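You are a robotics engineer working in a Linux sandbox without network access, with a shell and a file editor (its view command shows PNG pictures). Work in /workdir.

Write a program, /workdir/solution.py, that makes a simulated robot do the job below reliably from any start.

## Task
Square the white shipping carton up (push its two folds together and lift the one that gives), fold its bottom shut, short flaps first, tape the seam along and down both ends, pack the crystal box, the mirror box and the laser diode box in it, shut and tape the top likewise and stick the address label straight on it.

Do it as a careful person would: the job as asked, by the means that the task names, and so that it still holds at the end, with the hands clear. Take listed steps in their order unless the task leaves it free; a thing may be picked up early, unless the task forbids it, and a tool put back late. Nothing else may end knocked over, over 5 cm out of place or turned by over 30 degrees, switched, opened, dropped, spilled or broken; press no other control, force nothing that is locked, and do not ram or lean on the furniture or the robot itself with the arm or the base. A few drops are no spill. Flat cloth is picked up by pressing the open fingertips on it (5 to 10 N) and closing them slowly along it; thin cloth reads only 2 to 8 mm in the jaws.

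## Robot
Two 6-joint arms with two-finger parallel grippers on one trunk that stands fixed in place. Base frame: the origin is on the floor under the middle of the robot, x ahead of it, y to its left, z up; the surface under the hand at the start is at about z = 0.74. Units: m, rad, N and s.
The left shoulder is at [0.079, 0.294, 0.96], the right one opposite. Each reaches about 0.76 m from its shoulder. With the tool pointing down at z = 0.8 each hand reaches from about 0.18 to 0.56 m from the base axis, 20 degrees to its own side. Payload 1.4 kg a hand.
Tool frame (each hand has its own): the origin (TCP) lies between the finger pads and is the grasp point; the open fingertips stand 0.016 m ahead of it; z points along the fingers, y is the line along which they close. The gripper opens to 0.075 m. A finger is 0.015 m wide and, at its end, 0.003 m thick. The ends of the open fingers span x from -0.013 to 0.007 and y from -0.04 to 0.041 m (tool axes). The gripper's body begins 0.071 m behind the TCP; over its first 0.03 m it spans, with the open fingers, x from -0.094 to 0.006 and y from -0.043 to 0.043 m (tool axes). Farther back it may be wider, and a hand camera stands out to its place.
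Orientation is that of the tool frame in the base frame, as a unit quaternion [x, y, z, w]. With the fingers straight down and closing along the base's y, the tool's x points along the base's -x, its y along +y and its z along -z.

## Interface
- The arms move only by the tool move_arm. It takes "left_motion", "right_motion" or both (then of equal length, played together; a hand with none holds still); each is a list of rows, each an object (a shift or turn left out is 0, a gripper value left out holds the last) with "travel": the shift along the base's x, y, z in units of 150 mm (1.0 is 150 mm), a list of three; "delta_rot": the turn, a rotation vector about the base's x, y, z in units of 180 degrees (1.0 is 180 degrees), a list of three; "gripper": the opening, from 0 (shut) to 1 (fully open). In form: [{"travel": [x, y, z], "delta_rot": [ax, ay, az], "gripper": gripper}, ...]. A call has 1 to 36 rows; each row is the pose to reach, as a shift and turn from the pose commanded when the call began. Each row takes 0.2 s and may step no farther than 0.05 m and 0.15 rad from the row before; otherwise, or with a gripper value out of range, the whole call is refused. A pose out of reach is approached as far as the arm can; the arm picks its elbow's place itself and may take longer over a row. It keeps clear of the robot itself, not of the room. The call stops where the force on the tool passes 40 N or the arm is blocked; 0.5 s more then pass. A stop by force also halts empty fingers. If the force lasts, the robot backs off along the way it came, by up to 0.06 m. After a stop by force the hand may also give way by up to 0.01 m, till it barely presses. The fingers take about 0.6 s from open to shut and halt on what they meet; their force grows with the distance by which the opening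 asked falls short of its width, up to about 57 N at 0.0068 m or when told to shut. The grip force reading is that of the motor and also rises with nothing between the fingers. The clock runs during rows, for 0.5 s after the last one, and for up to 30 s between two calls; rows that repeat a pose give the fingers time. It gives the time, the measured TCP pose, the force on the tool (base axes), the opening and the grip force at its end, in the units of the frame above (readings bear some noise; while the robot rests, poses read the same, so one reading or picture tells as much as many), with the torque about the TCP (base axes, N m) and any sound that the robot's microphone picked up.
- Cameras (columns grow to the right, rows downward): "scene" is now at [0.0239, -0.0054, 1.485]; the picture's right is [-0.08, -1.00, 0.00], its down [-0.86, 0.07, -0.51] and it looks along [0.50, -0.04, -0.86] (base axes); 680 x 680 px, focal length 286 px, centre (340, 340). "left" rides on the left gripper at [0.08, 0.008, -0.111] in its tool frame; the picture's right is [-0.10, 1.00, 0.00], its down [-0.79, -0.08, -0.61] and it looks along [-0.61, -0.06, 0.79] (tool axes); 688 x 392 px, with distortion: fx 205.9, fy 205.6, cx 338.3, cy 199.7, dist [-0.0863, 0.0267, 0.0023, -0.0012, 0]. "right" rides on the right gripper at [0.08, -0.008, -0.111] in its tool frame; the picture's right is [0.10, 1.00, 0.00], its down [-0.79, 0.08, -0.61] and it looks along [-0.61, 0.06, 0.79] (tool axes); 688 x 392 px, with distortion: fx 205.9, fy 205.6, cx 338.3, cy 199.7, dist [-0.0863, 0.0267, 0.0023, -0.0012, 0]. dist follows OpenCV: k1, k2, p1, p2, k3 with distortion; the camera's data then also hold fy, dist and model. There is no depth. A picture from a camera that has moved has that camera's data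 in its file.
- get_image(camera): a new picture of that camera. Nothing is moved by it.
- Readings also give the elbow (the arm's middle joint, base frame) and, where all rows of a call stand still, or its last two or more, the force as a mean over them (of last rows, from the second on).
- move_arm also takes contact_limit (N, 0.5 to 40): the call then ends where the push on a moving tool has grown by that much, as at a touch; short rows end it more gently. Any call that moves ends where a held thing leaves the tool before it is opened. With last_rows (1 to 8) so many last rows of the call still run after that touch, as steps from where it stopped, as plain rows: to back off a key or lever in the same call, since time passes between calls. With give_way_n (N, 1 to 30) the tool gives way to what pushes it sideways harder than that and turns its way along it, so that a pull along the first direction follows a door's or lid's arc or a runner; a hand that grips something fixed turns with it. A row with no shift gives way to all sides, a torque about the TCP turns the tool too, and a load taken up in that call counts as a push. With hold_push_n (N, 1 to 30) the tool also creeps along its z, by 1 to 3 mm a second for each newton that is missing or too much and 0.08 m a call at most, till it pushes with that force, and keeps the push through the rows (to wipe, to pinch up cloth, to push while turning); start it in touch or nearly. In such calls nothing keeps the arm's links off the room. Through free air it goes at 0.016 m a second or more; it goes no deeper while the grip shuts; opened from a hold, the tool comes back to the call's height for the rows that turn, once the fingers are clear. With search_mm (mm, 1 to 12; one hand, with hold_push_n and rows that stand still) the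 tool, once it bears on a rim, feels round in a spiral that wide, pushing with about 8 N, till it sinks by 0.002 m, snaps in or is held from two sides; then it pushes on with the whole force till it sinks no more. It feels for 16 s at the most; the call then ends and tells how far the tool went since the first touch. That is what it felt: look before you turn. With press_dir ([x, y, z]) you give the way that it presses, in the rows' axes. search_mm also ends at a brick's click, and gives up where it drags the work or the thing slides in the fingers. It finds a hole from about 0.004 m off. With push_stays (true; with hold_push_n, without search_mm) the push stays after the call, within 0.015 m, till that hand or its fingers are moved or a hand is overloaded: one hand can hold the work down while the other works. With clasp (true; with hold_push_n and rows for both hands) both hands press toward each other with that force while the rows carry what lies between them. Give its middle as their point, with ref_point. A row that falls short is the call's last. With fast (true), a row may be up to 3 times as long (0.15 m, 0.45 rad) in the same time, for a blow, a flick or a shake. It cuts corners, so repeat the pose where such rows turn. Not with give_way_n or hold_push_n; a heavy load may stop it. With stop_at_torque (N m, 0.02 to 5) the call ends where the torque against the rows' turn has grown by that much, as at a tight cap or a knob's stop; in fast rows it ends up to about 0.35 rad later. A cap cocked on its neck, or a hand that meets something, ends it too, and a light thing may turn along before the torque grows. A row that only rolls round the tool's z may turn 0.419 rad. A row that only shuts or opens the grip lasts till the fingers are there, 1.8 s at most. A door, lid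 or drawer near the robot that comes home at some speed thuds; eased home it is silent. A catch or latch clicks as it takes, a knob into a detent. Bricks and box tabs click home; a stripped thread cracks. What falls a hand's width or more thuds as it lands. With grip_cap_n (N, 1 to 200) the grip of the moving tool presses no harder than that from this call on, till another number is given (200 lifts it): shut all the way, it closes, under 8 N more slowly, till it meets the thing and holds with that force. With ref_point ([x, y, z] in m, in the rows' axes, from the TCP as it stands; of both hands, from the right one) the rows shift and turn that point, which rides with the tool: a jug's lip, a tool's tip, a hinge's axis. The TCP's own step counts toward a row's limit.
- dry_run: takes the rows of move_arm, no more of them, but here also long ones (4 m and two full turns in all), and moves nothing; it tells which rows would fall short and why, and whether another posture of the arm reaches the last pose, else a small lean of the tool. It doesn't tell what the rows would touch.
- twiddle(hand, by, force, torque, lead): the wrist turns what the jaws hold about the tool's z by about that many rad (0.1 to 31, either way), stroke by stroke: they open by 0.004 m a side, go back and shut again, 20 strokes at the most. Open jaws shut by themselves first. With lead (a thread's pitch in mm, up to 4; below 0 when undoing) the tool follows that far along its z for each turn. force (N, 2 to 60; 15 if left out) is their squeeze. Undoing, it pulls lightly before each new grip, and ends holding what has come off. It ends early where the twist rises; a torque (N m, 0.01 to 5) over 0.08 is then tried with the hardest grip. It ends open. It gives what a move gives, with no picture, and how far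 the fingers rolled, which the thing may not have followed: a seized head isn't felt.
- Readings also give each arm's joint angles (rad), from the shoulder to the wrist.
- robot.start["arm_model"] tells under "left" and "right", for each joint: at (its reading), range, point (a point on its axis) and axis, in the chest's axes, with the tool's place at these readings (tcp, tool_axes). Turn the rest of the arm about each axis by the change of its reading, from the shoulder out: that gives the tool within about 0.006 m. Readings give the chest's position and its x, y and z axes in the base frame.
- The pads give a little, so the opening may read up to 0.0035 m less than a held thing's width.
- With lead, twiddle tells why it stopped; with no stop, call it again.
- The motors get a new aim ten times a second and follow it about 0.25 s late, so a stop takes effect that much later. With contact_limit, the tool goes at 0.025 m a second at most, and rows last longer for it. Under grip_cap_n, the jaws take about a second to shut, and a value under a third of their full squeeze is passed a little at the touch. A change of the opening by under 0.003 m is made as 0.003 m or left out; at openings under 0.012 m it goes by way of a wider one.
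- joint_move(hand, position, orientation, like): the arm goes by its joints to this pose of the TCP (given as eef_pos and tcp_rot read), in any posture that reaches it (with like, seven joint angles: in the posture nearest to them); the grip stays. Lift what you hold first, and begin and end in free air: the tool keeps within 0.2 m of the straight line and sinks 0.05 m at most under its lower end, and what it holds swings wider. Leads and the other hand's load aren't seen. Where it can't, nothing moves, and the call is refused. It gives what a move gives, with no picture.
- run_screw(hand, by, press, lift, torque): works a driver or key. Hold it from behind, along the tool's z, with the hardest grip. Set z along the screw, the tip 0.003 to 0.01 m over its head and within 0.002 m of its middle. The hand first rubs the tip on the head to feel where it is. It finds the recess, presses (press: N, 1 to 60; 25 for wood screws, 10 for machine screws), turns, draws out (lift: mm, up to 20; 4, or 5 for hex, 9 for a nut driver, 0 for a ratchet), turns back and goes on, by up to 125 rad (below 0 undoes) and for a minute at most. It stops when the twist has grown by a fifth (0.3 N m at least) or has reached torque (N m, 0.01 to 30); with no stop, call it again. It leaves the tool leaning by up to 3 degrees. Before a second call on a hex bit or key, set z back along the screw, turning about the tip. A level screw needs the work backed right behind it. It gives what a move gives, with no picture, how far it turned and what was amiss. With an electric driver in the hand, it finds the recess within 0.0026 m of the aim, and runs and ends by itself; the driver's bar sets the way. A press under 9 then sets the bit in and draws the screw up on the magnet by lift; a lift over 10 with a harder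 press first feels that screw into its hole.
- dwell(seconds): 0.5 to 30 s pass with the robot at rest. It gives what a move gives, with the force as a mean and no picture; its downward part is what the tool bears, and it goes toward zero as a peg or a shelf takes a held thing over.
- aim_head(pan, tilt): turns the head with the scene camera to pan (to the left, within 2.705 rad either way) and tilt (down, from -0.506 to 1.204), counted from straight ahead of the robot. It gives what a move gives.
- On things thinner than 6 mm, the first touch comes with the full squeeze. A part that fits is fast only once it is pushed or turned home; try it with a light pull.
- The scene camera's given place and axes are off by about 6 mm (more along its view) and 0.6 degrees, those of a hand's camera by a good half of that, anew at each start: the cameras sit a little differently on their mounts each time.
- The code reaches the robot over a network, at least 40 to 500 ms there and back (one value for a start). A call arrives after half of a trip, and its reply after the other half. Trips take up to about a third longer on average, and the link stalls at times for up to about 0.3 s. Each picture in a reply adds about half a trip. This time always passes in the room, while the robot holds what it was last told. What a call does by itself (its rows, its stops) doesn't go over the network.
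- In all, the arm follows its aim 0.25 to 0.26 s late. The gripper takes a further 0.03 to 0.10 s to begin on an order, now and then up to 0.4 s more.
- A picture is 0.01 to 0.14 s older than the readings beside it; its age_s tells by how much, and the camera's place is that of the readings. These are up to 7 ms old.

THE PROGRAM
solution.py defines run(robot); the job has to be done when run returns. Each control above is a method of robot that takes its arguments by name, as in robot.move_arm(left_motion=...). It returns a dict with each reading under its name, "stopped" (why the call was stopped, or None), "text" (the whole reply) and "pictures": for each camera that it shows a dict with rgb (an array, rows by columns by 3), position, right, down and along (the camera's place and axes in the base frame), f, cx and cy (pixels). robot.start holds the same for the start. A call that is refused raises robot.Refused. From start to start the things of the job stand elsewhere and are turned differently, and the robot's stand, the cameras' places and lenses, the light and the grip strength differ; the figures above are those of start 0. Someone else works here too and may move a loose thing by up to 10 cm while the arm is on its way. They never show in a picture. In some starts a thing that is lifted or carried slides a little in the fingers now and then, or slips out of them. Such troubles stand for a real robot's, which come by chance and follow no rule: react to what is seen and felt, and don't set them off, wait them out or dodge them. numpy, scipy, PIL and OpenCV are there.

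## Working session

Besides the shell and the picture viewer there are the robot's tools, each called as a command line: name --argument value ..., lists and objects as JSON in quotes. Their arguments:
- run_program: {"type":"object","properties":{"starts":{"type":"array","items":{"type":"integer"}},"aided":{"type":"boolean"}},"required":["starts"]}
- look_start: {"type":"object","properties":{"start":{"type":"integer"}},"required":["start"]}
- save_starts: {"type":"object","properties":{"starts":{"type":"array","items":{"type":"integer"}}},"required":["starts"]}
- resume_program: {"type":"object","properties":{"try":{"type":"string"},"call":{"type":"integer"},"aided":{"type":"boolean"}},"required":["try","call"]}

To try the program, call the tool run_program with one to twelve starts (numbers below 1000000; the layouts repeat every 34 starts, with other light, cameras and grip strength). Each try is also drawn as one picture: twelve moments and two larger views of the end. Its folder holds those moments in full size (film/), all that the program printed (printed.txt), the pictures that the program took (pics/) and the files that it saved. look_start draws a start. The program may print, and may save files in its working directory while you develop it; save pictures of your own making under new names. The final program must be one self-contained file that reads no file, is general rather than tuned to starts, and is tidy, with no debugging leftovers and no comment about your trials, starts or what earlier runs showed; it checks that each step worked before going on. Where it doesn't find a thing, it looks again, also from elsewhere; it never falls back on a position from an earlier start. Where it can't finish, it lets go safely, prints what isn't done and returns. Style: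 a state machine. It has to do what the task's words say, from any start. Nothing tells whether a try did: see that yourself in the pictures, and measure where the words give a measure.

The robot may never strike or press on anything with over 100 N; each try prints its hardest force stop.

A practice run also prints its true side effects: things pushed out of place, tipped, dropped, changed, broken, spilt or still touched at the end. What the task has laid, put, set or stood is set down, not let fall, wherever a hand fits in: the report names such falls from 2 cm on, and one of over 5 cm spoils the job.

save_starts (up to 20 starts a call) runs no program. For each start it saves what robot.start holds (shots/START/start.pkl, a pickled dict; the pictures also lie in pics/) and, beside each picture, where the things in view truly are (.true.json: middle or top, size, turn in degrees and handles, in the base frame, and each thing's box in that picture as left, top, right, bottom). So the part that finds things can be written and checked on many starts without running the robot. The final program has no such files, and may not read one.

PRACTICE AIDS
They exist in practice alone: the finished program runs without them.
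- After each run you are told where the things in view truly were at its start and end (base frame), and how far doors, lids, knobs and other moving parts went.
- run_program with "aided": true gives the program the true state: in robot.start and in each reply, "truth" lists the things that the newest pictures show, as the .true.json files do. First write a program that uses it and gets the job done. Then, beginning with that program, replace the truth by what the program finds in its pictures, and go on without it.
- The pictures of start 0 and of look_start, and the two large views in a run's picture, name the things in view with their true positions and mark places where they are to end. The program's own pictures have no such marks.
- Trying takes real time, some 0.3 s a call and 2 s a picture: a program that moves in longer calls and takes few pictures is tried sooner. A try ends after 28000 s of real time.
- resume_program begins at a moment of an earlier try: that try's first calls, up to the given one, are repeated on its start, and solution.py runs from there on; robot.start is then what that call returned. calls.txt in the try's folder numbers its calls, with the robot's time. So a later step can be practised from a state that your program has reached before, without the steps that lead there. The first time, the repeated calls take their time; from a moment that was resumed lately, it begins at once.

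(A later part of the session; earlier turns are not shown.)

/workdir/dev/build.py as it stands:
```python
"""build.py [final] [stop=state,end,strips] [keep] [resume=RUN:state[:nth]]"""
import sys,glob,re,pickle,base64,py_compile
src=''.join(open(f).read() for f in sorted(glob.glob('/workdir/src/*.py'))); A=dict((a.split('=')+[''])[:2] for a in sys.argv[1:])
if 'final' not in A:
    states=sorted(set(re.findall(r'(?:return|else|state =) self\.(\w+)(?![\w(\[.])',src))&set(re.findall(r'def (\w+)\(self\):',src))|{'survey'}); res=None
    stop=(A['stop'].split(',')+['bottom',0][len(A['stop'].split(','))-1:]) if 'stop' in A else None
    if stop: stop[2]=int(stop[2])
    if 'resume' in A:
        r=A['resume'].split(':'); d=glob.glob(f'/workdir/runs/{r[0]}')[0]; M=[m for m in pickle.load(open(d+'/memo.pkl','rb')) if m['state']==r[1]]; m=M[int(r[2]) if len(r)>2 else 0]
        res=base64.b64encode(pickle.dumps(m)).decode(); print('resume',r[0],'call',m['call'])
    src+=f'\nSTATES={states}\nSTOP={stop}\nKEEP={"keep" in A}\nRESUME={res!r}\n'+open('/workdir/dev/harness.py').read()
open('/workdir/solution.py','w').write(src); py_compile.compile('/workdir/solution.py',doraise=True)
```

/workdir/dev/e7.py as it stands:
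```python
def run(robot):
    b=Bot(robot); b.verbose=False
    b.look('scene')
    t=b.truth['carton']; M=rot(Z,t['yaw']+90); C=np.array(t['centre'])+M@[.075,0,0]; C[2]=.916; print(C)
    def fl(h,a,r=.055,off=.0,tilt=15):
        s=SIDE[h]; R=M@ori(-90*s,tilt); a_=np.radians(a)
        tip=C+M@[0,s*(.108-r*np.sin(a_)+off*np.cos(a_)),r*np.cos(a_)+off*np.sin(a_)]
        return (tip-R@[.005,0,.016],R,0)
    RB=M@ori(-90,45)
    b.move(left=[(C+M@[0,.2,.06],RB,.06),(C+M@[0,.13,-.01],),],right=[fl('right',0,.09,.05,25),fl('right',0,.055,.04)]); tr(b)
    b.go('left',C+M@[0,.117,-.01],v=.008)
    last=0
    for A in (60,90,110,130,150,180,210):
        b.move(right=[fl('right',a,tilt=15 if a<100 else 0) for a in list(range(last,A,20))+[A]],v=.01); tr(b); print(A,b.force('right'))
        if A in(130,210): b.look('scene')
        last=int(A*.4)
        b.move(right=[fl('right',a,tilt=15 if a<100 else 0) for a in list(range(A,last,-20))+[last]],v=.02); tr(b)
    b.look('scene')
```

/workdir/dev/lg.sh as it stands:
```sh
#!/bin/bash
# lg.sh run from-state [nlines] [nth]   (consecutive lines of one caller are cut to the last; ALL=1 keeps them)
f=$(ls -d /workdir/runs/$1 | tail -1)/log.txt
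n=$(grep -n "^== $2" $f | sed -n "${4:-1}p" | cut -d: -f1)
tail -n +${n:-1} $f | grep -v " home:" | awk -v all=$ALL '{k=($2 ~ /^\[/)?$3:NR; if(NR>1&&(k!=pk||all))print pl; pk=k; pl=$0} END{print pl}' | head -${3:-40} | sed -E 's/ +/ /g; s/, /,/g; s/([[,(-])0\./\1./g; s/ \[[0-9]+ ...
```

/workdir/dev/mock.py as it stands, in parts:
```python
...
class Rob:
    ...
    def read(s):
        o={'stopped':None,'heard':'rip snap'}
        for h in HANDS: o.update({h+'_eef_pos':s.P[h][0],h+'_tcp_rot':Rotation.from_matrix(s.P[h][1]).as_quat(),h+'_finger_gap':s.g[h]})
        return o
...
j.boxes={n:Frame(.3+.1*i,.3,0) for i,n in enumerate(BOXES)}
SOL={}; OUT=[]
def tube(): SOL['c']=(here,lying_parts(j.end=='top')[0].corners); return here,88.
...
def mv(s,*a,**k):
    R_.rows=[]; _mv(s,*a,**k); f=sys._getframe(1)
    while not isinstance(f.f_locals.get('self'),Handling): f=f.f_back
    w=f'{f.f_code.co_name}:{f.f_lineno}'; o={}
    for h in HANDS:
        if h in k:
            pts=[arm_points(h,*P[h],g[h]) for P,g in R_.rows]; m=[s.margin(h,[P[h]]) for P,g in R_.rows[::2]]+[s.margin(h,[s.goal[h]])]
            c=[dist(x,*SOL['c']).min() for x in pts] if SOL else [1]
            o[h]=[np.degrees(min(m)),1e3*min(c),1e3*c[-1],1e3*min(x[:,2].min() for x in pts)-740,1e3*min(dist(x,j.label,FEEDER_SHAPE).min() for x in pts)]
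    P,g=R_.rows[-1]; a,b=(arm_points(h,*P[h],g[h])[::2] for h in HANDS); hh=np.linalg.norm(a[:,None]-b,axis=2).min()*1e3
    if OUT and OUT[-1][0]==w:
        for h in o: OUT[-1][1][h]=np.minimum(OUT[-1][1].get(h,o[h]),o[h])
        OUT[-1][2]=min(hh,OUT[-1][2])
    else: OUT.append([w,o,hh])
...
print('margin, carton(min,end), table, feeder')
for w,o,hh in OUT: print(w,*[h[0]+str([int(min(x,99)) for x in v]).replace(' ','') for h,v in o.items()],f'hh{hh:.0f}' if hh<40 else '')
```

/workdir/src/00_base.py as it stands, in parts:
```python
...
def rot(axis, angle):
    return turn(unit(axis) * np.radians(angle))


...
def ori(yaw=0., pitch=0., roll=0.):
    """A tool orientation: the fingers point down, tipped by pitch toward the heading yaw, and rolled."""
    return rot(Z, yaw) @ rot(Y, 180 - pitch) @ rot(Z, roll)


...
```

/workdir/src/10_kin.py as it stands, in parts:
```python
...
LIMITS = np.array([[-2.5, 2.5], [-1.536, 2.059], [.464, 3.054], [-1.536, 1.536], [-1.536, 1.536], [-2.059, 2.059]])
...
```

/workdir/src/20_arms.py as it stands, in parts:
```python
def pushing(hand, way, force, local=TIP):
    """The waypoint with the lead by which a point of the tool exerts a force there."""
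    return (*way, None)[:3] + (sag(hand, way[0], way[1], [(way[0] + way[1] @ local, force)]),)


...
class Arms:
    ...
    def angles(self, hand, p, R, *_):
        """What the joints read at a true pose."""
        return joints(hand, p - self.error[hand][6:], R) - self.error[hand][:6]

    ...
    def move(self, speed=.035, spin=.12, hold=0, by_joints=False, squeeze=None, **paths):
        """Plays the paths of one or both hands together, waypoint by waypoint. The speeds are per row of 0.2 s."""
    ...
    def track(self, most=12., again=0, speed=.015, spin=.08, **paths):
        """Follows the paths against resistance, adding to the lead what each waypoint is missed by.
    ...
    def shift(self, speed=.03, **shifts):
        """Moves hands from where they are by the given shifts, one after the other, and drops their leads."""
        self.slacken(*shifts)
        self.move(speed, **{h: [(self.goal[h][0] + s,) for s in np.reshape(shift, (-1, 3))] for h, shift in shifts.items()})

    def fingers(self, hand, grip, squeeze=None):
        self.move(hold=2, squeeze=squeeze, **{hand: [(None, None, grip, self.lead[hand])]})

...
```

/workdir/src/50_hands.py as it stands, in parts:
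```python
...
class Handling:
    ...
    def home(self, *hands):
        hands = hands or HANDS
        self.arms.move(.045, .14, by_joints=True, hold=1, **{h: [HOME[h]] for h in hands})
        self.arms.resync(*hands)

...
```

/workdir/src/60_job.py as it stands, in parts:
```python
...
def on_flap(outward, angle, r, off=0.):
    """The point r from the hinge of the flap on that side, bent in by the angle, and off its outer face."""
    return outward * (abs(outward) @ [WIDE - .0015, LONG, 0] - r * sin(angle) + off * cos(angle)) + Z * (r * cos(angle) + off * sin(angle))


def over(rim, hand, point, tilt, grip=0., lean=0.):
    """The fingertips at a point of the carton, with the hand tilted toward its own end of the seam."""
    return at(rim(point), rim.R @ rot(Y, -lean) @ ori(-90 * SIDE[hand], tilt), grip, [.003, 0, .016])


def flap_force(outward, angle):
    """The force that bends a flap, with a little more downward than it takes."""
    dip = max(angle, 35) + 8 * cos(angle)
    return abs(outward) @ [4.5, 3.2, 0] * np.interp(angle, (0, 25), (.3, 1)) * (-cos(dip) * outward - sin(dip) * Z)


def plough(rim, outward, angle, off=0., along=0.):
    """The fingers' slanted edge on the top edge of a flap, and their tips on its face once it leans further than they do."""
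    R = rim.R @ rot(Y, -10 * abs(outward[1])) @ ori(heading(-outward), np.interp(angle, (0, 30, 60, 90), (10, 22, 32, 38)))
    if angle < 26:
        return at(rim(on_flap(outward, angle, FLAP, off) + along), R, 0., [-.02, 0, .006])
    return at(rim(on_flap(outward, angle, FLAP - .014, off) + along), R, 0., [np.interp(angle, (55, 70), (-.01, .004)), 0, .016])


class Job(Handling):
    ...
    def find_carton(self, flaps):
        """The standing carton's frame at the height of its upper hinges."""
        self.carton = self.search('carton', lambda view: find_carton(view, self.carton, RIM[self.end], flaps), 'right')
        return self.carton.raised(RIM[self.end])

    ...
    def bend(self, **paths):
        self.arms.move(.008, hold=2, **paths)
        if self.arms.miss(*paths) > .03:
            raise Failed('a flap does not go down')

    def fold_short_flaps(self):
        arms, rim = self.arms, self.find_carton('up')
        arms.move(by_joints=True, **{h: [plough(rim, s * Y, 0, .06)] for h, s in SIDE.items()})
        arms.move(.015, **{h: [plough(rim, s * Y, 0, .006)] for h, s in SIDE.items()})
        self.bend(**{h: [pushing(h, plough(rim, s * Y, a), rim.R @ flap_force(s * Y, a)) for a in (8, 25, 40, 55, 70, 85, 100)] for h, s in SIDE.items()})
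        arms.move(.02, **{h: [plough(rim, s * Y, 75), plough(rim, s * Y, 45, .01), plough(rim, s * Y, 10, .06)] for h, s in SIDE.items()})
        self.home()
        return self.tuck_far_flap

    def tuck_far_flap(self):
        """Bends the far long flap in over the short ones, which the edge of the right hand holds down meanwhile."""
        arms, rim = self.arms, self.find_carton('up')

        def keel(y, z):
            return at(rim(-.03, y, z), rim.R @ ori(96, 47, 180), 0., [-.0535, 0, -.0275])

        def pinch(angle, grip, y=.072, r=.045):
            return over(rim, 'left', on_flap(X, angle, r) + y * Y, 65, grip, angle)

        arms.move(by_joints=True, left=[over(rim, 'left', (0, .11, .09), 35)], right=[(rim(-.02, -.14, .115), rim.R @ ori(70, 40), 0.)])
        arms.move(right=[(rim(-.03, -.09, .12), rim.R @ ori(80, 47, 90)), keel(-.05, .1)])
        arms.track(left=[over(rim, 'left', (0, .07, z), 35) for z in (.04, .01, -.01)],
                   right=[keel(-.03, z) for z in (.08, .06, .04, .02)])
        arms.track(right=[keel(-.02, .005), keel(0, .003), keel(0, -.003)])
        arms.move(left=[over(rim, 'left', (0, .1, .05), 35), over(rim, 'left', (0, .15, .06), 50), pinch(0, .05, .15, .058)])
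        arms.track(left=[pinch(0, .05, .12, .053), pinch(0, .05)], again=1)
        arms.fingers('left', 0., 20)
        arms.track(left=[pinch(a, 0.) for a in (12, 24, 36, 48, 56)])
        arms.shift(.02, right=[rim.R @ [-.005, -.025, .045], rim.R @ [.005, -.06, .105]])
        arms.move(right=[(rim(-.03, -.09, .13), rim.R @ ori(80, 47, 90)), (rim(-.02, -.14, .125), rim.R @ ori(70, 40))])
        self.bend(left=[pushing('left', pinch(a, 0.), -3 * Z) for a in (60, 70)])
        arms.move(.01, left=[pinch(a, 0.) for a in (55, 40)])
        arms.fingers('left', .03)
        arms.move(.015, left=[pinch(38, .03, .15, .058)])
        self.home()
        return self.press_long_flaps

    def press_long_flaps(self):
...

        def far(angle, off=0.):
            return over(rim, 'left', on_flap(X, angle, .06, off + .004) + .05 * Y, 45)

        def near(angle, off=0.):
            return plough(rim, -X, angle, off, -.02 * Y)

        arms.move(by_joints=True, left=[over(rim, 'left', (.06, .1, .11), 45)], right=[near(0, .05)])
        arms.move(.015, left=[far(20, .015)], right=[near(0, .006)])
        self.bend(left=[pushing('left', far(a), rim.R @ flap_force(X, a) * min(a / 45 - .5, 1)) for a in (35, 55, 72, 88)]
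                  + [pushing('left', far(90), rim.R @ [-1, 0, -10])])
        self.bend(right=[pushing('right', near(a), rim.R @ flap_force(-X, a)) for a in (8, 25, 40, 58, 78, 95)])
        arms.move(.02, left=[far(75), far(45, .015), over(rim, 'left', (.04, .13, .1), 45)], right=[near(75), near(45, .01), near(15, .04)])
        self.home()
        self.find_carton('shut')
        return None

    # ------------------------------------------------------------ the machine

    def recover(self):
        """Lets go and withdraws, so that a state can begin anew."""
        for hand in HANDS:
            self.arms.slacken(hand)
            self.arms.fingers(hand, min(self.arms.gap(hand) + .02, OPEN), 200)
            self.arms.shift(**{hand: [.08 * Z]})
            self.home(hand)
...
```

```bash
cd /workdir; dev/lg.sh 069_start0 press_long_flaps 12; tail -3 runs/068_start0/calls.txt; head -3 runs/068_start0/calls.txt | cut -c1-200
```

```text
== press_long_flaps bottom call 138 t 254 | 
 ? find_carton 0.175 loose (.392,-.054,1.8) T(.390,-.054,2.0)
 140 :1090 l e[-1,1,0] F[0,0,0] g0 r e[-1,-3,-2] F[0,0,1] g0 m12 | C[.314,-.057,.866] y-88 t90 w87 bab=32 leb=81 rib=88
 141 :1091 l e[0,2,1] F[0,-1,-1] g0 r e[0,0,-1] F[0,0,0] g0 m11 | C[.314,-.057,.866] y-88 t90 w87 bab=32 leb=81 rib=88
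 142 :1039 l e[20,15,-3] a6 F[-3,-2,-10] g0 | C[.285,-.067,.866] y-79 t90 w88 bab=30 leb=82 rib=87 frb=7 bat=-3
 143 :1039 r e[-39,-31,0] a11 F[7,3,-16] g0 | C[.343,-.1,.866] y-58 t90 w90 bab=26 leb=83 rib=84 frb=22 bat=4 frt=-6
!! press_long_flaps Failed('a flap does not go down')
 144 :1106 l e[7,3,2] F[-5,-5,-9] g19 | C[.343,-.1,.866] y-57 t90 w90 bab=26 leb=83 rib=84 frb=22 bat=4 frt=-5
 145 :1107 l e[0,0,0] F[0,0,0] g20 | C[.355,-.094,.866] y-46 t90 w90 bab=26 leb=83 rib=84 frb=21 frt=-3
Traceback (most recent call last):
 File "solution.py",line 1118,in run
 state = state()
142 266.3 s move_arm
143 267.7 s move_arm
144 268.6 s move_arm
1 1.1 s aim_head
2 3.7 s move_arm
3 3.8 s get_image
```

```bash
cd /workdir; python3 - <<'E'
p='src/60_job.py'; s=open(p).read()
a=s.index("        self.bend(left=[pushing('left', pinch(a, 0.)"); b=s.index("    # ------------------------------------------------------------ the machine")
s=s[:a]+'''        arms.move(right=[far(55, .04)])
        arms.track(left=[pinch(a, 0.) for a in (62, 66)])
        arms.move(.012, right=[far(66, .008)])
        arms.move(.008, right=[pushing('right', far(66), rim.R @ [-1, 0, -3])])
        arms.fingers('left', .018)
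        arms.move(.015, left=[pinch(62, .018, .15, .058)])
        self.bend(right=[pushing('right', far(a), rim.R @ [-1, 0, -force]) for a, force in ((78, 5), (90, 10))])
        arms.move(left=[over(rim, 'left', (0, .16, .1), 45), near(0, .06, .1), near(0, .035), near(0, .006)])
        self.bend(left=[pushing('left', near(a), rim.R @ flap_force(-X, a)) for a in (8, 25, 40, 58, 78, 95)])
        arms.move(.02, right=[far(75), far(45, .015), over(rim, 'right', (.04, -.13, .1), 45)], left=[near(75), near(45, .01), near(15, .04, .06)])
        self.home()
        self.find_carton('shut')
        return None

'''+s[b:]
s=s.replace('''        arms.move(by_joints=True, left=[over(rim, 'left', (0, .11, .09), 35)]''','''        def far(angle, off=0.):
            return over(rim, 'right', on_flap(X, angle, .055, off + .004) - .05 * Y, 45)

        def near(angle, off=0., y=.025):
            return plough(rim, -X, angle, off, y * Y)

        arms.move(by_joints=True, left=[over(rim, 'left', (0, .11, .09), 35)]''')
s=s.replace("tuck_far_flap","fold_long_flaps").replace('''"""Bends the far long flap in over the short ones, which the edge of the right hand holds down meanwhile."""''',
'''"""The right hand holds the short flaps down while the far long one is bent in, and that one while the near one is."""''')
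open(p,'w').write(s)
E
python3 dev/mock.py fold_long_flaps | tail -14; sed -i "s/m=M\[int(r\[2\]) if len(r)>2 else 0\]/m=M[int(r[2]) if len(r)>2 else 0]; m['state']=A.get('as',m['state'])/" dev/build.py; python3 dev/build.py resume=068_start0:tuck_far_flap as=fold_long_flaps keep
```

```text
fold_long_flaps:1076 l[31,-44,-44,99,91] 
fold_long_flaps:1077 r[6,-62,27,99,99] 
fold_long_flaps:1078 r[16,27,40,99,99] 
fold_long_flaps:1079 r[17,-9,-9,99,99] 
fold_long_flaps:1080 l[28,-44,-44,99,88] 
fold_long_flaps:1081 r[20,-43,-43,99,99] 
fold_long_flaps:1082 r[28,-56,-56,99,99] 
fold_long_flaps:1083 l[28,-44,-44,99,88] 
fold_long_flaps:1084 l[24,-31,33,99,86] 
bend:1039 r[28,-60,-47,99,99] 
fold_long_flaps:1086 l[2,5,5,99,99] 
bend:1039 l[3,-63,-59,99,99] hh37
fold_long_flaps:1088 l[11,-64,20,99,99] r[0,-62,30,99,99] 
home:745 l[10,7,99,99,99] r[0,45,99,99,99] 
resume 068_start0 call 111
```

```bash
cd /workdir; python3 - <<'E'
p='dev/mock.py'; s=open(p).read()
s=s.replace("            o[h]=[np.degrees(min(m)),","            Q=np.array([s.angles(h,*P[h]) for P,g in R_.rows]+[s.angles(h,*s.goal[h])]); D=np.r_[(Q-LIMITS[:,0]).min(0),(LIMITS[:,1]-Q).min(0)]; JN[w,h]=min(JN.get((w,h),(9,'')),(D.min(),['sw','li','el','pi','ya','ro'][D.argmin()%6]+'-+'[D.argmin()//6]))\n            o[h]=[np.degrees(min(m)),")
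s=s.replace("SOL={}; OUT=[]","SOL={}; OUT=[]; JN={}").replace(".replace(' ','') for h,v in o.items()]",".replace(' ','')+(JN[w,h][1] if v[0]<12 else '') for h,v in o.items()]")
s=s.replace("for w,o,hh in OUT: print(","import os\nfor w,o,hh in OUT:\n  if os.environ.get('ALL') or hh<40 or any(v[0]<12 or min(v[3:])<15 for v in o.values()): print(")
open(p,'w').write(s)
E
python3 dev/mock.py fold_long_flaps; python3 dev/mock.py fold_long_flaps top
```

```text
margin, carton(min,end), table, feeder
fold_long_flaps:1068 l[10,13,13,99,99]pi+ r[12,32,32,99,99] 
fold_long_flaps:1070 l[23,-53,-53,99,99] r[11,-53,-53,99,99]ro+ hh39
fold_long_flaps:1072 r[4,-74,-74,99,99]ro+ hh21
fold_long_flaps:1077 r[6,-62,27,99,99]ro+ 
fold_long_flaps:1086 l[2,5,5,99,99]pi+ 
bend:1039 l[3,-63,-59,99,99]pi+ hh37
fold_long_flaps:1088 l[11,-64,20,99,99]pi+ r[0,-62,30,99,99]pi+ 
home:745 l[10,7,99,99,99]pi+ r[0,45,99,99,99]pi+ 
margin, carton(min,end), table, feeder
fold_long_flaps:1068 l[11,13,13,99,99]pi+ r[13,32,32,99,99] 
fold_long_flaps:1070 l[39,-53,-53,91,65] r[11,-53,-53,99,99]ro+ hh39
fold_long_flaps:1072 r[4,-74,-74,99,99]ro+ hh21
fold_long_flaps:1077 r[6,-62,27,99,99]ro+ 
fold_long_flaps:1080 l[9,-44,-44,89,18]pi- 
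fold_long_flaps:1083 l[9,-44,-44,89,18]pi- 
fold_long_flaps:1084 l[10,-31,33,90,15]pi- 
home:745 l[10,11,99,99,99]pi+ r[12,48,99,99,99] 
```

```bash
cd /workdir; python3 - <<'E'
p='src/60_job.py'; s=open(p).read()
s=s.replace("R = rim.R @ rot(Y, -10 * abs(outward[1])) @ ori(","R = rim.R @ rot(abs(outward), -abs(outward) @ [20, 10, 0]) @ ori(")
s=s.replace("over(rim, 'right', (.04, -.13, .1), 45)]","over(rim, 'right', (.02, -.13, .085), 45, lean=15)]")
open(p,'w').write(s)
E
python3 dev/mock.py fold_long_flaps;  python3 dev/build.py resume=068_start0:tuck_far_flap as=fold_long_flaps keep
```

```text
margin, carton(min,end), table, feeder
fold_long_flaps:1068 l[10,13,13,99,99]pi+ r[12,32,32,99,99] 
fold_long_flaps:1070 l[23,-53,-53,99,99] r[11,-53,-53,99,99]ro+ hh39
fold_long_flaps:1072 r[4,-74,-74,99,99]ro+ hh21
fold_long_flaps:1077 r[6,-62,27,99,99]ro+ 
home:745 l[10,7,99,99,99]pi+ r[12,34,99,99,99] 
resume 068_start0 call 111
```

resume_program --try "068_start0" --call 111 --aided true

```text
start 0: the program ran to its end; ended at 268 s after 36 calls; force stops 0; side effects: none; picture: runs/070_start0/film.png
truly, at the start (base frame, m): white shipping carton middle [0.437, -0.125, 0.742], turned -103.0 degrees; crystal box middle [0.468, 0.185, 0.757], turned 37.0 degrees; white shipping carton inside top [0.394, -0.115, 0.818], turned -103.0 degrees; mirror box middle [0.447, 0.085, 0.757], turned 26.0 degrees; laser diode box middle [0.326, 0.143, 0.755], turned 22.0 degrees; address label middle [0.585, 0.142, 0.815], turned -89.0 degrees; white shipping carton front bottom flap middle [0.35, -0.105, 0.742], turned to 0.0 degrees (shut 90.0, open 0.0); white shipping carton left bottom flap middle [0.362, -0.072, 0.748], turned to 0.0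 degrees (shut 90.0, open 0.0); white shipping carton back bottom flap middle [0.316, -0.251, 0.751], turned to 0.0 degrees (shut 90.0, open 0.0); white shipping carton left wall middle [0.445, -0.091, 0.748], turned to 2.0 degrees (shut 90.0, open 0.0); white shipping carton back wall middle [0.403, -0.271, 0.751], turned to 178.0 degrees (shut 90.0, open 0.0); white shipping carton left top flap middle [0.528, -0.11, 0.748], turned to 0.0 degrees (shut 90.0, open 0.0); white shipping carton front top flap middle [0.523, -0.145, 0.742], turned to 0.0 degrees (shut 90.0, open 0.0); white shipping carton back top flap middle [0.489, -0.291, 0.751], turned to 0.0 degrees (shut 90.0, open 0.0); label feeder middle [0.611, 0.142, 0.777], turned -89.0 degrees
truly, at the end (base frame, m): white shipping carton middle [0.292, 0.012, 0.866], turned -90.0 degrees; crystal box middle [0.468, 0.185, 0.757], turned 37.0 degrees; white shipping carton inside top [0.369, 0.011, 0.911], turned -90.0 degrees; mirror box middle [0.392, 0.297, 0.757], turned 1.0 degrees; laser diode box middle [0.327, 0.161, 0.755], turned 15.0 degrees; address label middle [0.585, 0.142, 0.815], turned -89.0 degrees; white shipping carton left wall middle [0.37, 0.122, 0.866], turned to 88.8 degrees (shut 90.0, open 0.0); white shipping carton left bottom flap middle [0.369, 0.084, 0.918], turned to 82.2 degrees (shut 90.0, open 0.0); red tape gun middle [0.38, -0.548, 0.769], turned -110.0 degrees; white shipping carton front bottom flap middle [0.292, 0.012, 0.955], turned to -0.6 degrees (shut 90.0, open 0.0); white shipping carton left top flap middle [0.37, 0.121, 0.782], turned to 1.3 degrees (shut 90.0, open 0.0); white shipping carton back bottom flap middle [0.428, 0.008, 0.951], turned to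 28.4 degrees (shut 90.0, open 0.0); white shipping carton front top flap middle [0.293, 0.012, 0.778], turned to 1.2 degrees (shut 90.0, open 0.0); white shipping carton back wall middle [0.446, 0.008, 0.866], turned to 91.2 degrees (shut 90.0, open 0.0); white shipping carton right bottom flap middle [0.37, -0.064, 0.916], turned to 86.2 degrees (shut 90.0, open 0.0); white shipping carton back top flap middle [0.446, 0.008, 0.778], turned to 0.2 degrees (shut 90.0, open 0.0)
truly, parts that move: white shipping carton front bottom flap turns from 90 (shut) to 0 (open) degrees: 0 at the start, -7.4 to 0.5 on the way, -0.6 at the end; white shipping carton left bottom flap turns from 90 (shut) to 0 (open) degrees: 0 at the start, 0 to 101.7 on the way, 82.2 at the end; white shipping carton back bottom flap turns from 90 (shut) to 0 (open) degrees: 0 at the start, 0 to 64 on the way, 28.4 at the end; white shipping carton left wall turns from 90 (shut) to 0 (open) degrees: 2 at the start, 2 to 90 on the way, 88.8 at the end; white shipping carton back wall turns from 90 (shut) to 0 (open) degrees: 178 at the start, 90 to 178 on the way, 91.2 at the end; white shipping carton left top flap turns from 90 (shut) to 0 (open) degrees: 0 at the start, 0 to 1.3 on the way, 1.3 at the end; white shipping carton front top flap turns from 90 (shut) to 0 (open) degrees: 0 at the start, -1 to 1.4 on the way, 1.2 at the end; white shipping carton back top flap turns from 90 (shut) to 0 (open) degrees: 0 at the start, -0.5 to 0.8 on the way, 0.2 at the end
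fold_long_flaps: a flap does not go down
Not done: fold_long_flaps and all that follows it.
```

```bash
cd /workdir; dev/lg.sh 070_start0 fold_long_flaps 30 | tail -n +11
```

```text
 132 :1077 r e[1,1,-5] F[0,-1,1] g0 m15 | C[.316,-.06,.867] y-89 t89 w88 bab=55 leb=86 rib=88
 133 :1078 r e[1,1,-1] F[0,-1,1] g0 m19 | C[.316,-.06,.867] y-89 t89 w88 bab=55 leb=86 rib=88
 134 :1079 r e[-1,1,0] F[0,0,0] g0 m15 | C[.316,-.06,.867] y-89 t89 w88 bab=55 leb=86 rib=88
 136 :1080 l e[-1,-2,7] F[1,-1,-2] g3 | C[.313,-.06,.866] y-90 t88 w88 bab=63 leb=87 rib=89 frb=-7
 137 :1081 r e[1,1,-3] F[0,-1,1] g0 | C[.313,-.06,.866] y-90 t88 w88 bab=63 leb=87 rib=89 frb=-7
 138 :1082 r e[2,-1,1] F[-1,0,-4] g0 | C[.311,-.06,.866] y-90 t88 w88 bab=64 leb=87 rib=89 frb=-7
 139 :1083 l e[-2,-2,4] F[1,-1,-2] g18 | C[.297,-.06,.866] y-90 t90 w88 bab=54 leb=86 rib=88
 140 :1084 l e[0,-2,2] F[-1,1,0] g18 m17 | C[.283,.005,.866] y-88 t90 w89 bab=45 leb=85 rib=88
 141 :1039 r e[-28,-28,-38] a13 F[0,0,-1] g0 | C[.283,.005,.866] y-88 t90 w89 bab=44 leb=85 rib=88
!! fold_long_flaps Failed('a flap does not go down')
 142 :1099 l e[0,1,0] F[0,0,0] g38 m17 | C[.282,.005,.866] y-88 t90 w89 bab=36 leb=84 rib=87
 143 :1100 l e[-1,1,-4] F[0,0,0] g38 | C[.292,.011,.866] y-90 t90 w89 bab=28 leb=82 rib=86
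 145 :1099 r e[0,-1,-1] F[0,0,0] g20 | C[.292,.012,.866] y-90 t90 w89 bab=28 leb=82 rib=86
 146 :1100 r e[-2,-2,-6] F[0,0,2] g20 m11 | C[.292,.012,.866] y-90 t90 w89 bab=28 leb=82 rib=86
END C[.292,.012,.866] y-90 t90 w89 bab=28 leb=82 rib=86 {'left': [-.8,1.4,-.8,5.3,3.6,1.1,21.3,-3.5,-.4],'right': [-.1,-1.6,1.0,-2.7,.6,.3,-6.9,-2.7,-3.9]}
```

```bash
cd /workdir; grep -h "flap turns" -r runs/0[0-5]*/*.txt 2>/dev/null | head -2 | cut -c1-300; ls runs/020_start0 | head; for f in dev/e[5-9].py dev/e1[0-3].py; do echo "$f $(wc -l <$f) $(grep -n -E '1[1-5][05]' $f | head -3 | cut -c1-170)"; done; grep -l -E "(leb|rib|flap)[^ ]*[=: ]+1[2-6][0-9]" runs/*/printed.txt runs/*/log.txt 2>/dev/null
```

```text
dev/e5.py 15 15:    b.go('right',[.48,-.125,1.04],ori(30,30,-90),v=.02); tr(b); b.look('scene')
dev/e6.py 28 27:    play([fl(a) for a in (45,60,75,90,105,120,135,150)],v=.008); b.look('scene')
28:    play([fl(a) for a in (120,90,60)],v=.008); b.look('scene')
dev/e7.py 18 13:    for A in (60,90,110,130,150,180,210):
15:        if A in(130,210): b.look('scene')
dev/e8.py 31 
dev/e9.py 15 
dev/e10.py 16 
dev/e11.py 23 
dev/e12.py 18 
dev/e13.py 15 
runs/018_start20/printed.txtls: cannot access 'runs/020_start0': No such file or directory
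```

```bash
cd /workdir; cat dev/e6.py | cut -c1-200 | sed -n '1,3p;18,28p'; echo; cat dev/e7.py | cut -c1-200 | sed -n '3,18p'; grep -E "1[2-6][0-9]" runs/018_start20/printed.txt | cut -c1-200 | head -12
```

```text
def run(robot):
    b=Bot(robot)
    b.move(left=[(b.cmd['left'][0]+[0,.03,.03],),(b.cmd['left'][0]+[0,.05,.1],),([.3,.3,.98],ori(0,10))],right=[(b.cmd['right'][0]+[0,0,.03],),(b.cmd['right'][0]+[0,0,.15],),([.3,-.3,1.0],ori(0,30,0))
            R=M@ori(-90*s,25); a_=np.radians(a)
            tip=C+M@[0,s*(.108-r*np.sin(a_)+off*np.cos(a_)),r*np.cos(a_)+off*np.sin(a_)]
            o[h]=(tip-R[:,2]*.016,R,0)
        return o
    def play(L,**k): b.move(**{h:[x[h] for x in L] for h in HANDS},**k); tr(b)
    play([fl(0,.1,.05),fl(0,.055,.04)]); b.look('scene')
    play([fl(a) for a in (0,15,30,45)],v=.008); b.look('scene')
    play([fl(a) for a in (60,75,90)],v=.008)
    play([fl(a) for a in (75,60,45,30)],v=.008)
    play([fl(a) for a in (45,60,75,90,105,120,135,150)],v=.008); b.look('scene')
    play([fl(a) for a in (120,90,60)],v=.008); b.look('scene')

    b.look('scene')
    t=b.truth['carton']; M=rot(Z,t['yaw']+90); C=np.array(t['centre'])+M@[.075,0,0]; C[2]=.916; print(C)
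    def fl(h,a,r=.055,off=.0,tilt=15):
        s=SIDE[h]; R=M@ori(-90*s,tilt); a_=np.radians(a)
        tip=C+M@[0,s*(.108-r*np.sin(a_)+off*np.cos(a_)),r*np.cos(a_)+off*np.sin(a_)]
        return (tip-R@[.005,0,.016],R,0)
    RB=M@ori(-90,45)
    b.move(left=[(C+M@[0,.2,.06],RB,.06),(C+M@[0,.13,-.01],),],right=[fl('right',0,.09,.05,25),fl('right',0,.055,.04)]); tr(b)
    b.go('left',C+M@[0,.117,-.01],v=.008)
    last=0
    for A in (60,90,110,130,150,180,210):
        b.move(right=[fl('right',a,tilt=15 if a<100 else 0) for a in list(range(last,A,20))+[A]],v=.01); tr(b); print(A,b.force('right'))
        if A in(130,210): b.look('scene')
        last=int(A*.4)
        b.move(right=[fl('right',a,tilt=15 if a<100 else 0) for a in list(range(A,last,-20))+[last]],v=.02); tr(b)
    b.look('scene')
130 [0.8 0.8 3.4]
   T: C[0.317, -0.118, 0.866] y-86.0 t90 rib=128 lew=88 leb=2 baw=92 frb=1 bab=1 let=1 frt=0 bat=0
150 [3.5 3.8 1.9]
   T: C[0.319, -0.159, 0.866] y-87.0 t90 rib=68 lew=88 leb=1 baw=92 frb=1 bab=1 frt=0 let=1 bat=0
   T: C[0.319, -0.158, 0.866] y-87.0 t90 frb=1 lew=88 bab=1 leb=0 rib=67 baw=92 let=1 frt=0 bat=0
   T: C[0.321, -0.162, 0.866] y-87.0 t90 frb=1 lew=88 bab=1 leb=-0 rib=62 baw=92 let=1 frt=0 bat=0
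```

```bash
cd /workdir; cat runs/018_start20/printed.txt | cut -c1-110 | tail -28; ls runs | sed -n '14,30p' | tr '\n' ' '; cat runs/017_start*/printed.txt | cut -c1-110 | tail -12
```

```text
[ 0.38798858 -0.09069107  0.916     ]
   T: C[0.314, -0.105, 0.866] y-88.0 t90 rib=0 lew=85 leb=3 let=1 riw=85 bab=1 frb=1 baw=95 frt=1 bat=0
   T: C[0.315, -0.108, 0.866] y-87.0 t90 lew=88 rib=59 leb=8 frb=1 bab=1 riw=88 let=1 baw=92 rit=1 frt=1
60 [ 0.7 -3.4  2. ]
   T: C[0.315, -0.108, 0.866] y-87.0 t90 lew=88 rib=43 leb=8 frb=1 bab=1 let=1 riw=88 baw=92 frt=1 bat=0
   T: C[0.315, -0.108, 0.866] y-87.0 t90 rib=82 lew=88 leb=8 frb=1 riw=88 bab=1 let=1 baw=92 rit=1 frt=1
90 [ 0.  -0.9  3.2]
   T: C[0.315, -0.109, 0.866] y-87.0 t90 lew=88 rib=53 leb=8 frb=1 bab=1 let=1 riw=88 baw=92 frt=1 bat=0
   T: C[0.315, -0.109, 0.866] y-87.0 t90 lew=88 rib=100 leb=8 frb=1 riw=88 bab=1 baw=92 let=1 rit=1 frt=1
110 [-1.3 -0.2  3.5]
   T: C[0.316, -0.112, 0.866] y-86.0 t90 lew=89 rib=61 leb=6 frb=1 bab=1 let=1 riw=89 baw=91 frt=1 bat=0
   T: C[0.316, -0.112, 0.866] y-86.0 t90 lew=89 rib=114 leb=6 riw=89 frb=1 baw=91 bab=1 let=1 rit=1 frt=0
130 [0.8 0.8 3.4]
   T: C[0.316, -0.114, 0.866] y-86.0 t90 lew=88 rib=66 leb=5 frb=1 bab=1 let=1 baw=92 frt=0 bat=0
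   T: C[0.317, -0.118, 0.866] y-86.0 t90 rib=128 lew=88 leb=2 baw=92 frb=1 bab=1 let=1 frt=0 bat=0
150 [3.5 3.8 1.9]
   T: C[0.317, -0.119, 0.866] y-86.0 t90 lew=88 rib=67 leb=2 frb=1 bab=1 let=1 baw=92 frt=0 bat=0
   T: C[0.319, -0.159, 0.866] y-87.0 t90 rib=68 lew=88 leb=1 baw=92 frb=1 bab=1 frt=0 let=1 bat=0
180 [-2.5 -0.5 -0.2]
   T: C[0.319, -0.158, 0.866] y-87.0 t90 frb=1 lew=88 bab=1 leb=0 rib=67 baw=92 let=1 frt=0 bat=0
   T: C[0.321, -0.181, 0.866] y-86.0 t90 rib=62 baw=92 lew=88 leb=0 frb=1 bab=1 frt=0 bat=0 let=1
210 [3.7 2.1 0.2]
   T: C[0.321, -0.162, 0.866] y-87.0 t90 frb=1 lew=88 bab=1 leb=-0 rib=62 baw=92 let=1 frt=0 bat=0
016_start20 017_start20 018_start20 019_start20 020_start20 021_start20 022_start20 023_start20 024_start20 025_start20 026_start20 027_start20 028_start20 029_start20 030_start20 031_start20 032_start20 [193.5]  l: p[0.382, 0.061, 0.974] e[-3, -3, -11] a2.1 F[-4.4, 3.3, -3.0] g0.0000/41.3 r: p[0.391, -0.245, 0.9
   T: C[0.313, -0.092, 0.866] y-89.0 t90 rib=-0 leb=0 lew=84 riw=84 bab=1 frb=1 let=1 baw=96 rit=1 frt=1
[196.9]  l: p[0.388, 0.011, 0.963] e[2, 26, -7] a6.0 F[3.2, 4.5, 4.0] g0.0000/42.2 r: p[0.387, -0.186, 0.972] 
   T: C[0.313, -0.089, 0.866] y-91.0 t90 leb=24 rib=35 lew=85 riw=85 bab=-0 frb=1 baw=95 let=1 rit=1 frt=1
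[199.5]  l: p[0.39, -0.015, 0.932] e[3, 16, 2] a4.8 F[-0.2, 3.0, 3.5] g0.0000/41.7 r: p[0.39, -0.165, 0.936] e
   T: C[0.312, -0.138, 0.866] y-88.0 t90 leb=23 rib=76 lew=87 bab=-2 frb=0 baw=93 let=1 rit=1 bat=1 frt=1
[201.9]  l: p[0.383, -0.008, 0.964] e[-4, -5, -14] a2.0 F[-0.8, -0.6, -0.8] g0.0000/41.4 r: p[0.39, -0.177, 0.
   T: C[0.312, -0.17, 0.866] y-86.0 t90 leb=10 frb=0 bab=-2 rib=41 lew=87 baw=93 let=1 bat=1 frt=1 rit=1
[205.9]  l: p[0.381, -0.011, 0.876] e[-6, -8, -7] a2.0 F[1.0, -1.1, 0.1] g0.0000/41.3 r: p[0.39, -0.175, 0.884
   T: C[0.312, -0.197, 0.866] y-87.0 t90 lew=87 baw=93 leb=10 frb=0 bab=-2 let=1 rib=41 bat=1 frt=1 rit=1
[209.6]  l: p[0.382, -0.023, 0.942] e[-5, 1, -16] a1.9 F[-2.4, 3.2, -1.3] g0.0000/41.4 r: p[0.387, -0.164, 0.9
   T: C[0.312, -0.165, 0.89] y-87.0 t89 lew=87 frb=0 leb=6 bab=-2 baw=93 let=1 rib=41 riw=87 frt=1 bat=1 rit=1
```

```bash
cd /workdir; python3 - <<'E'
p='src/60_job.py'; s=open(p).read()
s=s.replace('''        def pinch(angle, grip, y=.072, r=.045):
            return over(rim, 'left', on_flap(X, angle, r) + y * Y, 65, grip, angle)''','''        def pinch(angle, grip, y=.088, off=0.):
            return over(rim, 'left', on_flap(X, angle, .056, off) + y * Y, 65, grip, angle)''')
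s=s.replace("pinch(0, .05, .15, .058)])\n        arms.track(left=[pinch(0, .05, .12, .053), pinch(0, .05)], again=1)","pinch(0, .05, .15)])\n        arms.track(left=[pinch(0, .05, .12), pinch(0, .05)], again=1)")
a=s.index("        arms.track(left=[pinch(a, 0.) for a in (12, 24"); b=s.index("        self.bend(right=[pushing('right', far(a)")
s=s[:a]+'''        arms.track(left=[pinch(a, 0.) for a in (12, 24, 36, 48)])
        arms.move(.008, left=[pushing('left', pinch(54, 0.), -2.5 * Z)])
        arms.shift(.02, right=[rim.R @ [-.005, -.025, .045], rim.R @ [.005, -.06, .105]])
        arms.move(right=[(rim(-.03, -.09, .13), rim.R @ ori(80, 47, 90)), (rim(-.02, -.14, .125), rim.R @ ori(70, 40)), far(55, .04)])
        self.bend(left=[pushing('left', pinch(a, 0.), -3 * Z) for a in (66, 78)])
        arms.move(.01, right=[far(76, .008), pushing('right', far(76), rim.R @ [-.5, 0, -4.5])])
        arms.move(hold=3, left=[pinch(76, .028, off=.007)])
        arms.move(.012, left=[pinch(76, .028, .14, .008)])
'''+s[b:]
s=s.replace("for a, force in ((78, 5), (90, 10))])","for a, force in ((84, 6), (90, 12))])")
open(p,'w').write(s)
E
python3 dev/mock.py fold_long_flaps; python3 dev/mock.py fold_long_flaps top;  python3 dev/build.py resume=068_start0:tuck_far_flap as=fold_long_flaps keep
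```

```text
margin, carton(min,end), table, feeder
fold_long_flaps:1068 l[10,13,13,99,99]pi+ r[12,32,32,99,99] 
fold_long_flaps:1070 l[23,-53,-53,99,99] r[11,-53,-53,99,99]ro+ hh39
fold_long_flaps:1072 r[4,-74,-74,99,99]ro+ hh21
fold_long_flaps:1078 r[6,-62,27,99,99]ro+ 
bend:1039 l[8,-23,-23,99,48]pi- 
home:745 l[10,7,99,99,99]pi+ r[12,34,99,99,99] 
margin, carton(min,end), table, feeder
fold_long_flaps:1068 l[11,13,13,99,99]pi+ r[13,32,32,99,99] 
fold_long_flaps:1070 l[39,-53,-53,91,65] r[11,-53,-53,99,99]ro+ hh39
fold_long_flaps:1072 r[4,-74,-74,99,99]ro+ hh21
fold_long_flaps:1077 l[28,-27,-21,76,0] 
fold_long_flaps:1078 r[6,-62,27,99,99]ro+ 
bend:1039 l[-10,-22,-20,39,-28]pi- 
fold_long_flaps:1082 l[-5,-27,-27,54,-13]pi- 
fold_long_flaps:1083 l[-8,-16,25,62,-13]pi- 
fold_long_flaps:1085 l[6,4,4,99,28]pi- 
home:745 l[10,8,99,99,99]pi+ r[12,36,99,99,99] 
resume 068_start0 call 111
```

resume_program --try "068_start0" --call 111 --aided true

```text
start 0: the program ran to its end; ended at 273 s after 32 calls; force stops 0; side effects: none; picture: runs/071_start0/film.png
truly, at the start (base frame, m): white shipping carton middle [0.437, -0.125, 0.742], turned -103.0 degrees; crystal box middle [0.468, 0.185, 0.757], turned 37.0 degrees; white shipping carton inside top [0.394, -0.115, 0.818], turned -103.0 degrees; mirror box middle [0.447, 0.085, 0.757], turned 26.0 degrees; laser diode box middle [0.326, 0.143, 0.755], turned 22.0 degrees; address label middle [0.585, 0.142, 0.815], turned -89.0 degrees; white shipping carton front bottom flap middle [0.35, -0.105, 0.742], turned to 0.0 degrees (shut 90.0, open 0.0); white shipping carton left bottom flap middle [0.362, -0.072, 0.748], turned to 0.0 degrees (shut 90.0, open 0.0); white shipping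 carton back bottom flap middle [0.316, -0.251, 0.751], turned to 0.0 degrees (shut 90.0, open 0.0); white shipping carton left wall middle [0.445, -0.091, 0.748], turned to 2.0 degrees (shut 90.0, open 0.0); white shipping carton back wall middle [0.403, -0.271, 0.751], turned to 178.0 degrees (shut 90.0, open 0.0); white shipping carton left top flap middle [0.528, -0.11, 0.748], turned to 0.0 degrees (shut 90.0, open 0.0); white shipping carton front top flap middle [0.523, -0.145, 0.742], turned to 0.0 degrees (shut 90.0, open 0.0); white shipping carton back top flap middle [0.489, -0.291, 0.751], turned to 0.0 degrees (shut 90.0, open 0.0); label feeder middle [0.611, 0.142, 0.777], turned -89.0 degrees
truly, at the end (base frame, m): white shipping carton middle [0.384, -0.002, 0.866], turned -124.0 degrees; crystal box middle [0.468, 0.185, 0.757], turned 37.0 degrees; white shipping carton inside top [0.448, -0.045, 0.911], turned -124.0 degrees; mirror box middle [0.392, 0.297, 0.757], turned 1.0 degrees; laser diode box middle [0.326, 0.143, 0.755], turned 22.0 degrees; address label middle [0.585, 0.142, 0.815], turned -89.0 degrees; red tape gun middle [0.38, -0.548, 0.769], turned -110.0 degrees; white shipping carton front bottom flap middle [0.387, -0.004, 0.955], turned to 4.5 degrees (shut 90.0, open 0.0); white shipping carton left bottom flap middle [0.488, 0.015, 0.916], turned to 86.0 degrees (shut 90.0, open 0.0); white shipping carton left wall middle [0.51, 0.046, 0.866], turned to 88.8 degrees (shut 90.0, open 0.0); white shipping carton right wall middle [0.385, -0.139, 0.866], turned to 88.8 degrees (shut 90.0, open 0.0); white shipping carton front top flap middle [0.384, -0.002, 0.778], turned to 0.1 degrees (shut 90.0, open 0.0); white shipping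 carton right bottom flap middle [0.406, -0.108, 0.915], turned to 87.9 degrees (shut 90.0, open 0.0); white shipping carton left top flap middle [0.509, 0.045, 0.782], turned to 1.3 degrees (shut 90.0, open 0.0); white shipping carton right top flap middle [0.384, -0.139, 0.782], turned to -0.0 degrees (shut 90.0, open 0.0)
truly, parts that move: white shipping carton front bottom flap turns from 90 (shut) to 0 (open) degrees: 0 at the start, -1.4 to 8.2 on the way, 4.5 at the end; white shipping carton left bottom flap turns from 90 (shut) to 0 (open) degrees: 0 at the start, 0 to 99.8 on the way, 86 at the end; white shipping carton back bottom flap turns from 90 (shut) to 0 (open) degrees: 0 at the start, 0 to 90.3 on the way, 50.6 at the end; white shipping carton left wall turns from 90 (shut) to 0 (open) degrees: 2 at the start, 2 to 89.5 on the way, 88.8 at the end; white shipping carton back wall turns from 90 (shut) to 0 (open) degrees: 178 at the start, 90.5 to 178 on the way, 91.2 at the end; white shipping carton left top flap turns from 90 (shut) to 0 (open) degrees: 0 at the start, 0 to 1.3 on the way, 1.3 at the end; white shipping carton front top flap turns from 90 (shut) to 0 (open) degrees: 0 at the start, -7.4 to 2.5 on the way, 0.1 at the end; white shipping carton back top flap turns from 90 (shut) to 0 (open) degrees: 0 at the start, 0 to 10 on the way, 0.8 at the end
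Done.
```

```bash
cd /workdir; dev/lg.sh 071_start0 fold_long_flaps 30 | tail -n +9; for d in "0 -.04 0" "0.03 -.04 0" "0.03 0 0"; do echo $d; python3 dev/mock.py fold_long_flaps top $d | tail -n +2 | tr '\n' ';' | sed 's/fold_long_flaps//g'; echo; done
```

```text
 126 :1075 l e[2,0,-1] F[0,0,0] g3 | C[.319,-.055,.866] y-89 t90 w87 leb=86 rib=101
 130 :1076 l e[1,0,3] F[0,-1,-1] g3 | C[.318,-.055,.866] y-89 t90 w88 bab=48 leb=86 rib=100
 131 :1077 l e[2,1,2] F[1,-1,-3] g3 | C[.317,-.055,.866] y-89 t90 w88 bab=53 leb=85 rib=100
 132 :1078 r e[1,0,-5] F[0,-1,1] g0 m15 | C[.317,-.055,.866] y-89 t90 w88 bab=53 leb=86 rib=89
 133 :1079 r e[0,-2,0] F[0,0,0] g0 m15 | C[.318,-.055,.866] y-89 t90 w88 bab=53 leb=86 rib=89
 134 :1039 l e[2,1,1] F[0,0,-3] g3 m-1 | C[.319,-.054,.866] y-89 t90 w87 bab=77 leb=88 rib=89
 135 :1081 r e[0,-4,0] F[0,1,-5] g0 | C[.319,-.054,.866] y-89 t90 w87 bab=78 leb=88 rib=89
 136 :1082 l e[1,1,-1] F[0,0,0] g28 m5 | C[.319,-.055,.866] y-88 t90 w88 bab=79 leb=88 rib=89
 137 :1083 l e[0,0,-2] F[-1,1,0] g28 m6 | C[.319,-.055,.866] y-88 t90 w88 bab=79 leb=88 rib=89
 138 :1039 r e[-2,-8,0] F[-1,1,-14] g0 | C[.317,-.055,.866] y-88 t90 w87 bab=90 leb=90 rib=90
 139 :1085 l e[-3,0,0] F[0,0,0] g0 | C[.317,-.055,.866] y-88 t90 w87 bab=90 leb=90 rib=90
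 140 :1039 l e[-24,11,0] a6 F[6,-4,-12] g0 | C[.359,-.037,.866] y-102 t90 w88 bab=90 leb=90 rib=90 frb=8 bat=10 frt=-7
 141 :1087 l e[2,-1,0] F[0,0,0] g0 r e[1,1,-2] F[0,-1,1] g0 | C[.384,-.002,.866] y-124 t90 w89 bab=51 leb=86 rib=88 frb=4
 ? find_carton 0.175 shut (.446,-.047,-34.3) T(.447,-.045,-34.0)
END C[.384,-.002,.866] y-124 t90 w89 bab=51 leb=86 rib=88 frb=4 {'left': [-.8,1.4,-.8,5.3,3.6,1.1,21.3,-3.5,-.4],'right': [-.1,-1.6,1.0,-2.7,.6,.3,-6.9,-2.7,-3.9]}
0 -.04 0
:1068 l[11,13,13,99,99]pi+ r[13,32,32,99,99] ;:1070 l[40,-53,-53,91,89] r[21,-53,-53,99,99] hh39;:1072 r[13,-74,-74,99,99] hh21;:1077 l[28,-27,-20,75,13] ;bend:1039 l[-6,-22,-22,50,9]pi- ;:1082 l[-1,-28,-28,65,15]pi- ;:1083 l[-6,-17,25,69,-4]pi- ;:1085 l[7,4,4,99,28]pi- ;home:745 l[10,5,99,99,99]pi+ r[12,33,99,99,99] ;
0.03 -.04 0
:1068 l[11,13,13,99,99]pi+ r[13,32,32,99,99] ;:1070 l[35,-53,-53,91,89] r[22,-53,-53,99,99] hh39;:1072 r[15,-74,-74,99,99] hh21;:1077 l[32,-27,-21,74,13] ;bend:1039 l[0,-22,-22,49,10]pi- ;:1082 l[3,-28,-28,69,17]pi- ;:1083 l[0,-18,23,87,16]pi- ;:1085 l[11,4,4,99,27]pi- ;home:745 l[10,9,99,99,99]pi+ r[12,34,99,99,99] ;
0.03 0 0
:1068 l[11,13,13,99,99]pi+ r[13,32,32,99,99] ;:1070 l[35,-53,-53,91,65] r[13,-53,-53,99,99] hh39;:1072 r[7,-74,-74,99,99]ro+ hh21;:1077 l[32,-27,-22,75,0] ;:1078 r[8,-62,27,99,99]ro+ ;bend:1039 l[-4,-23,-23,51,-16]pi- ;:1082 l[0,-28,-28,70,2]pi- ;:1083 l[-2,-18,23,82,9]pi- ;home:745 l[10,12,99,99,99]pi+ r[12,38,99,99,99] ;
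```

```bash
cd /workdir; cp src/60_job.py /tmp/60.bak; python3 - <<'E'
p='src/60_job.py'; s=open(p).read()
s=s.replace("        self.bend(left=[pushing('left', near(a), rim.R @ flap_force(-X, a)) for a in (8, 25, 40, 58, 78, 95)])\n",
"""        for k in range(14):
            arms.move(.008, hold=1, left=[(near(0)[0] + rim.R @ [.008 * k, 0, -.003 * k], near(0)[1])])
        return None
""")
open(p,'w').write(s)
E
python3 dev/build.py resume=068_start0:tuck_far_flap as=fold_long_flaps keep; cp /tmp/60.bak src/60_job.py
```

```text
resume 068_start0 call 111
```

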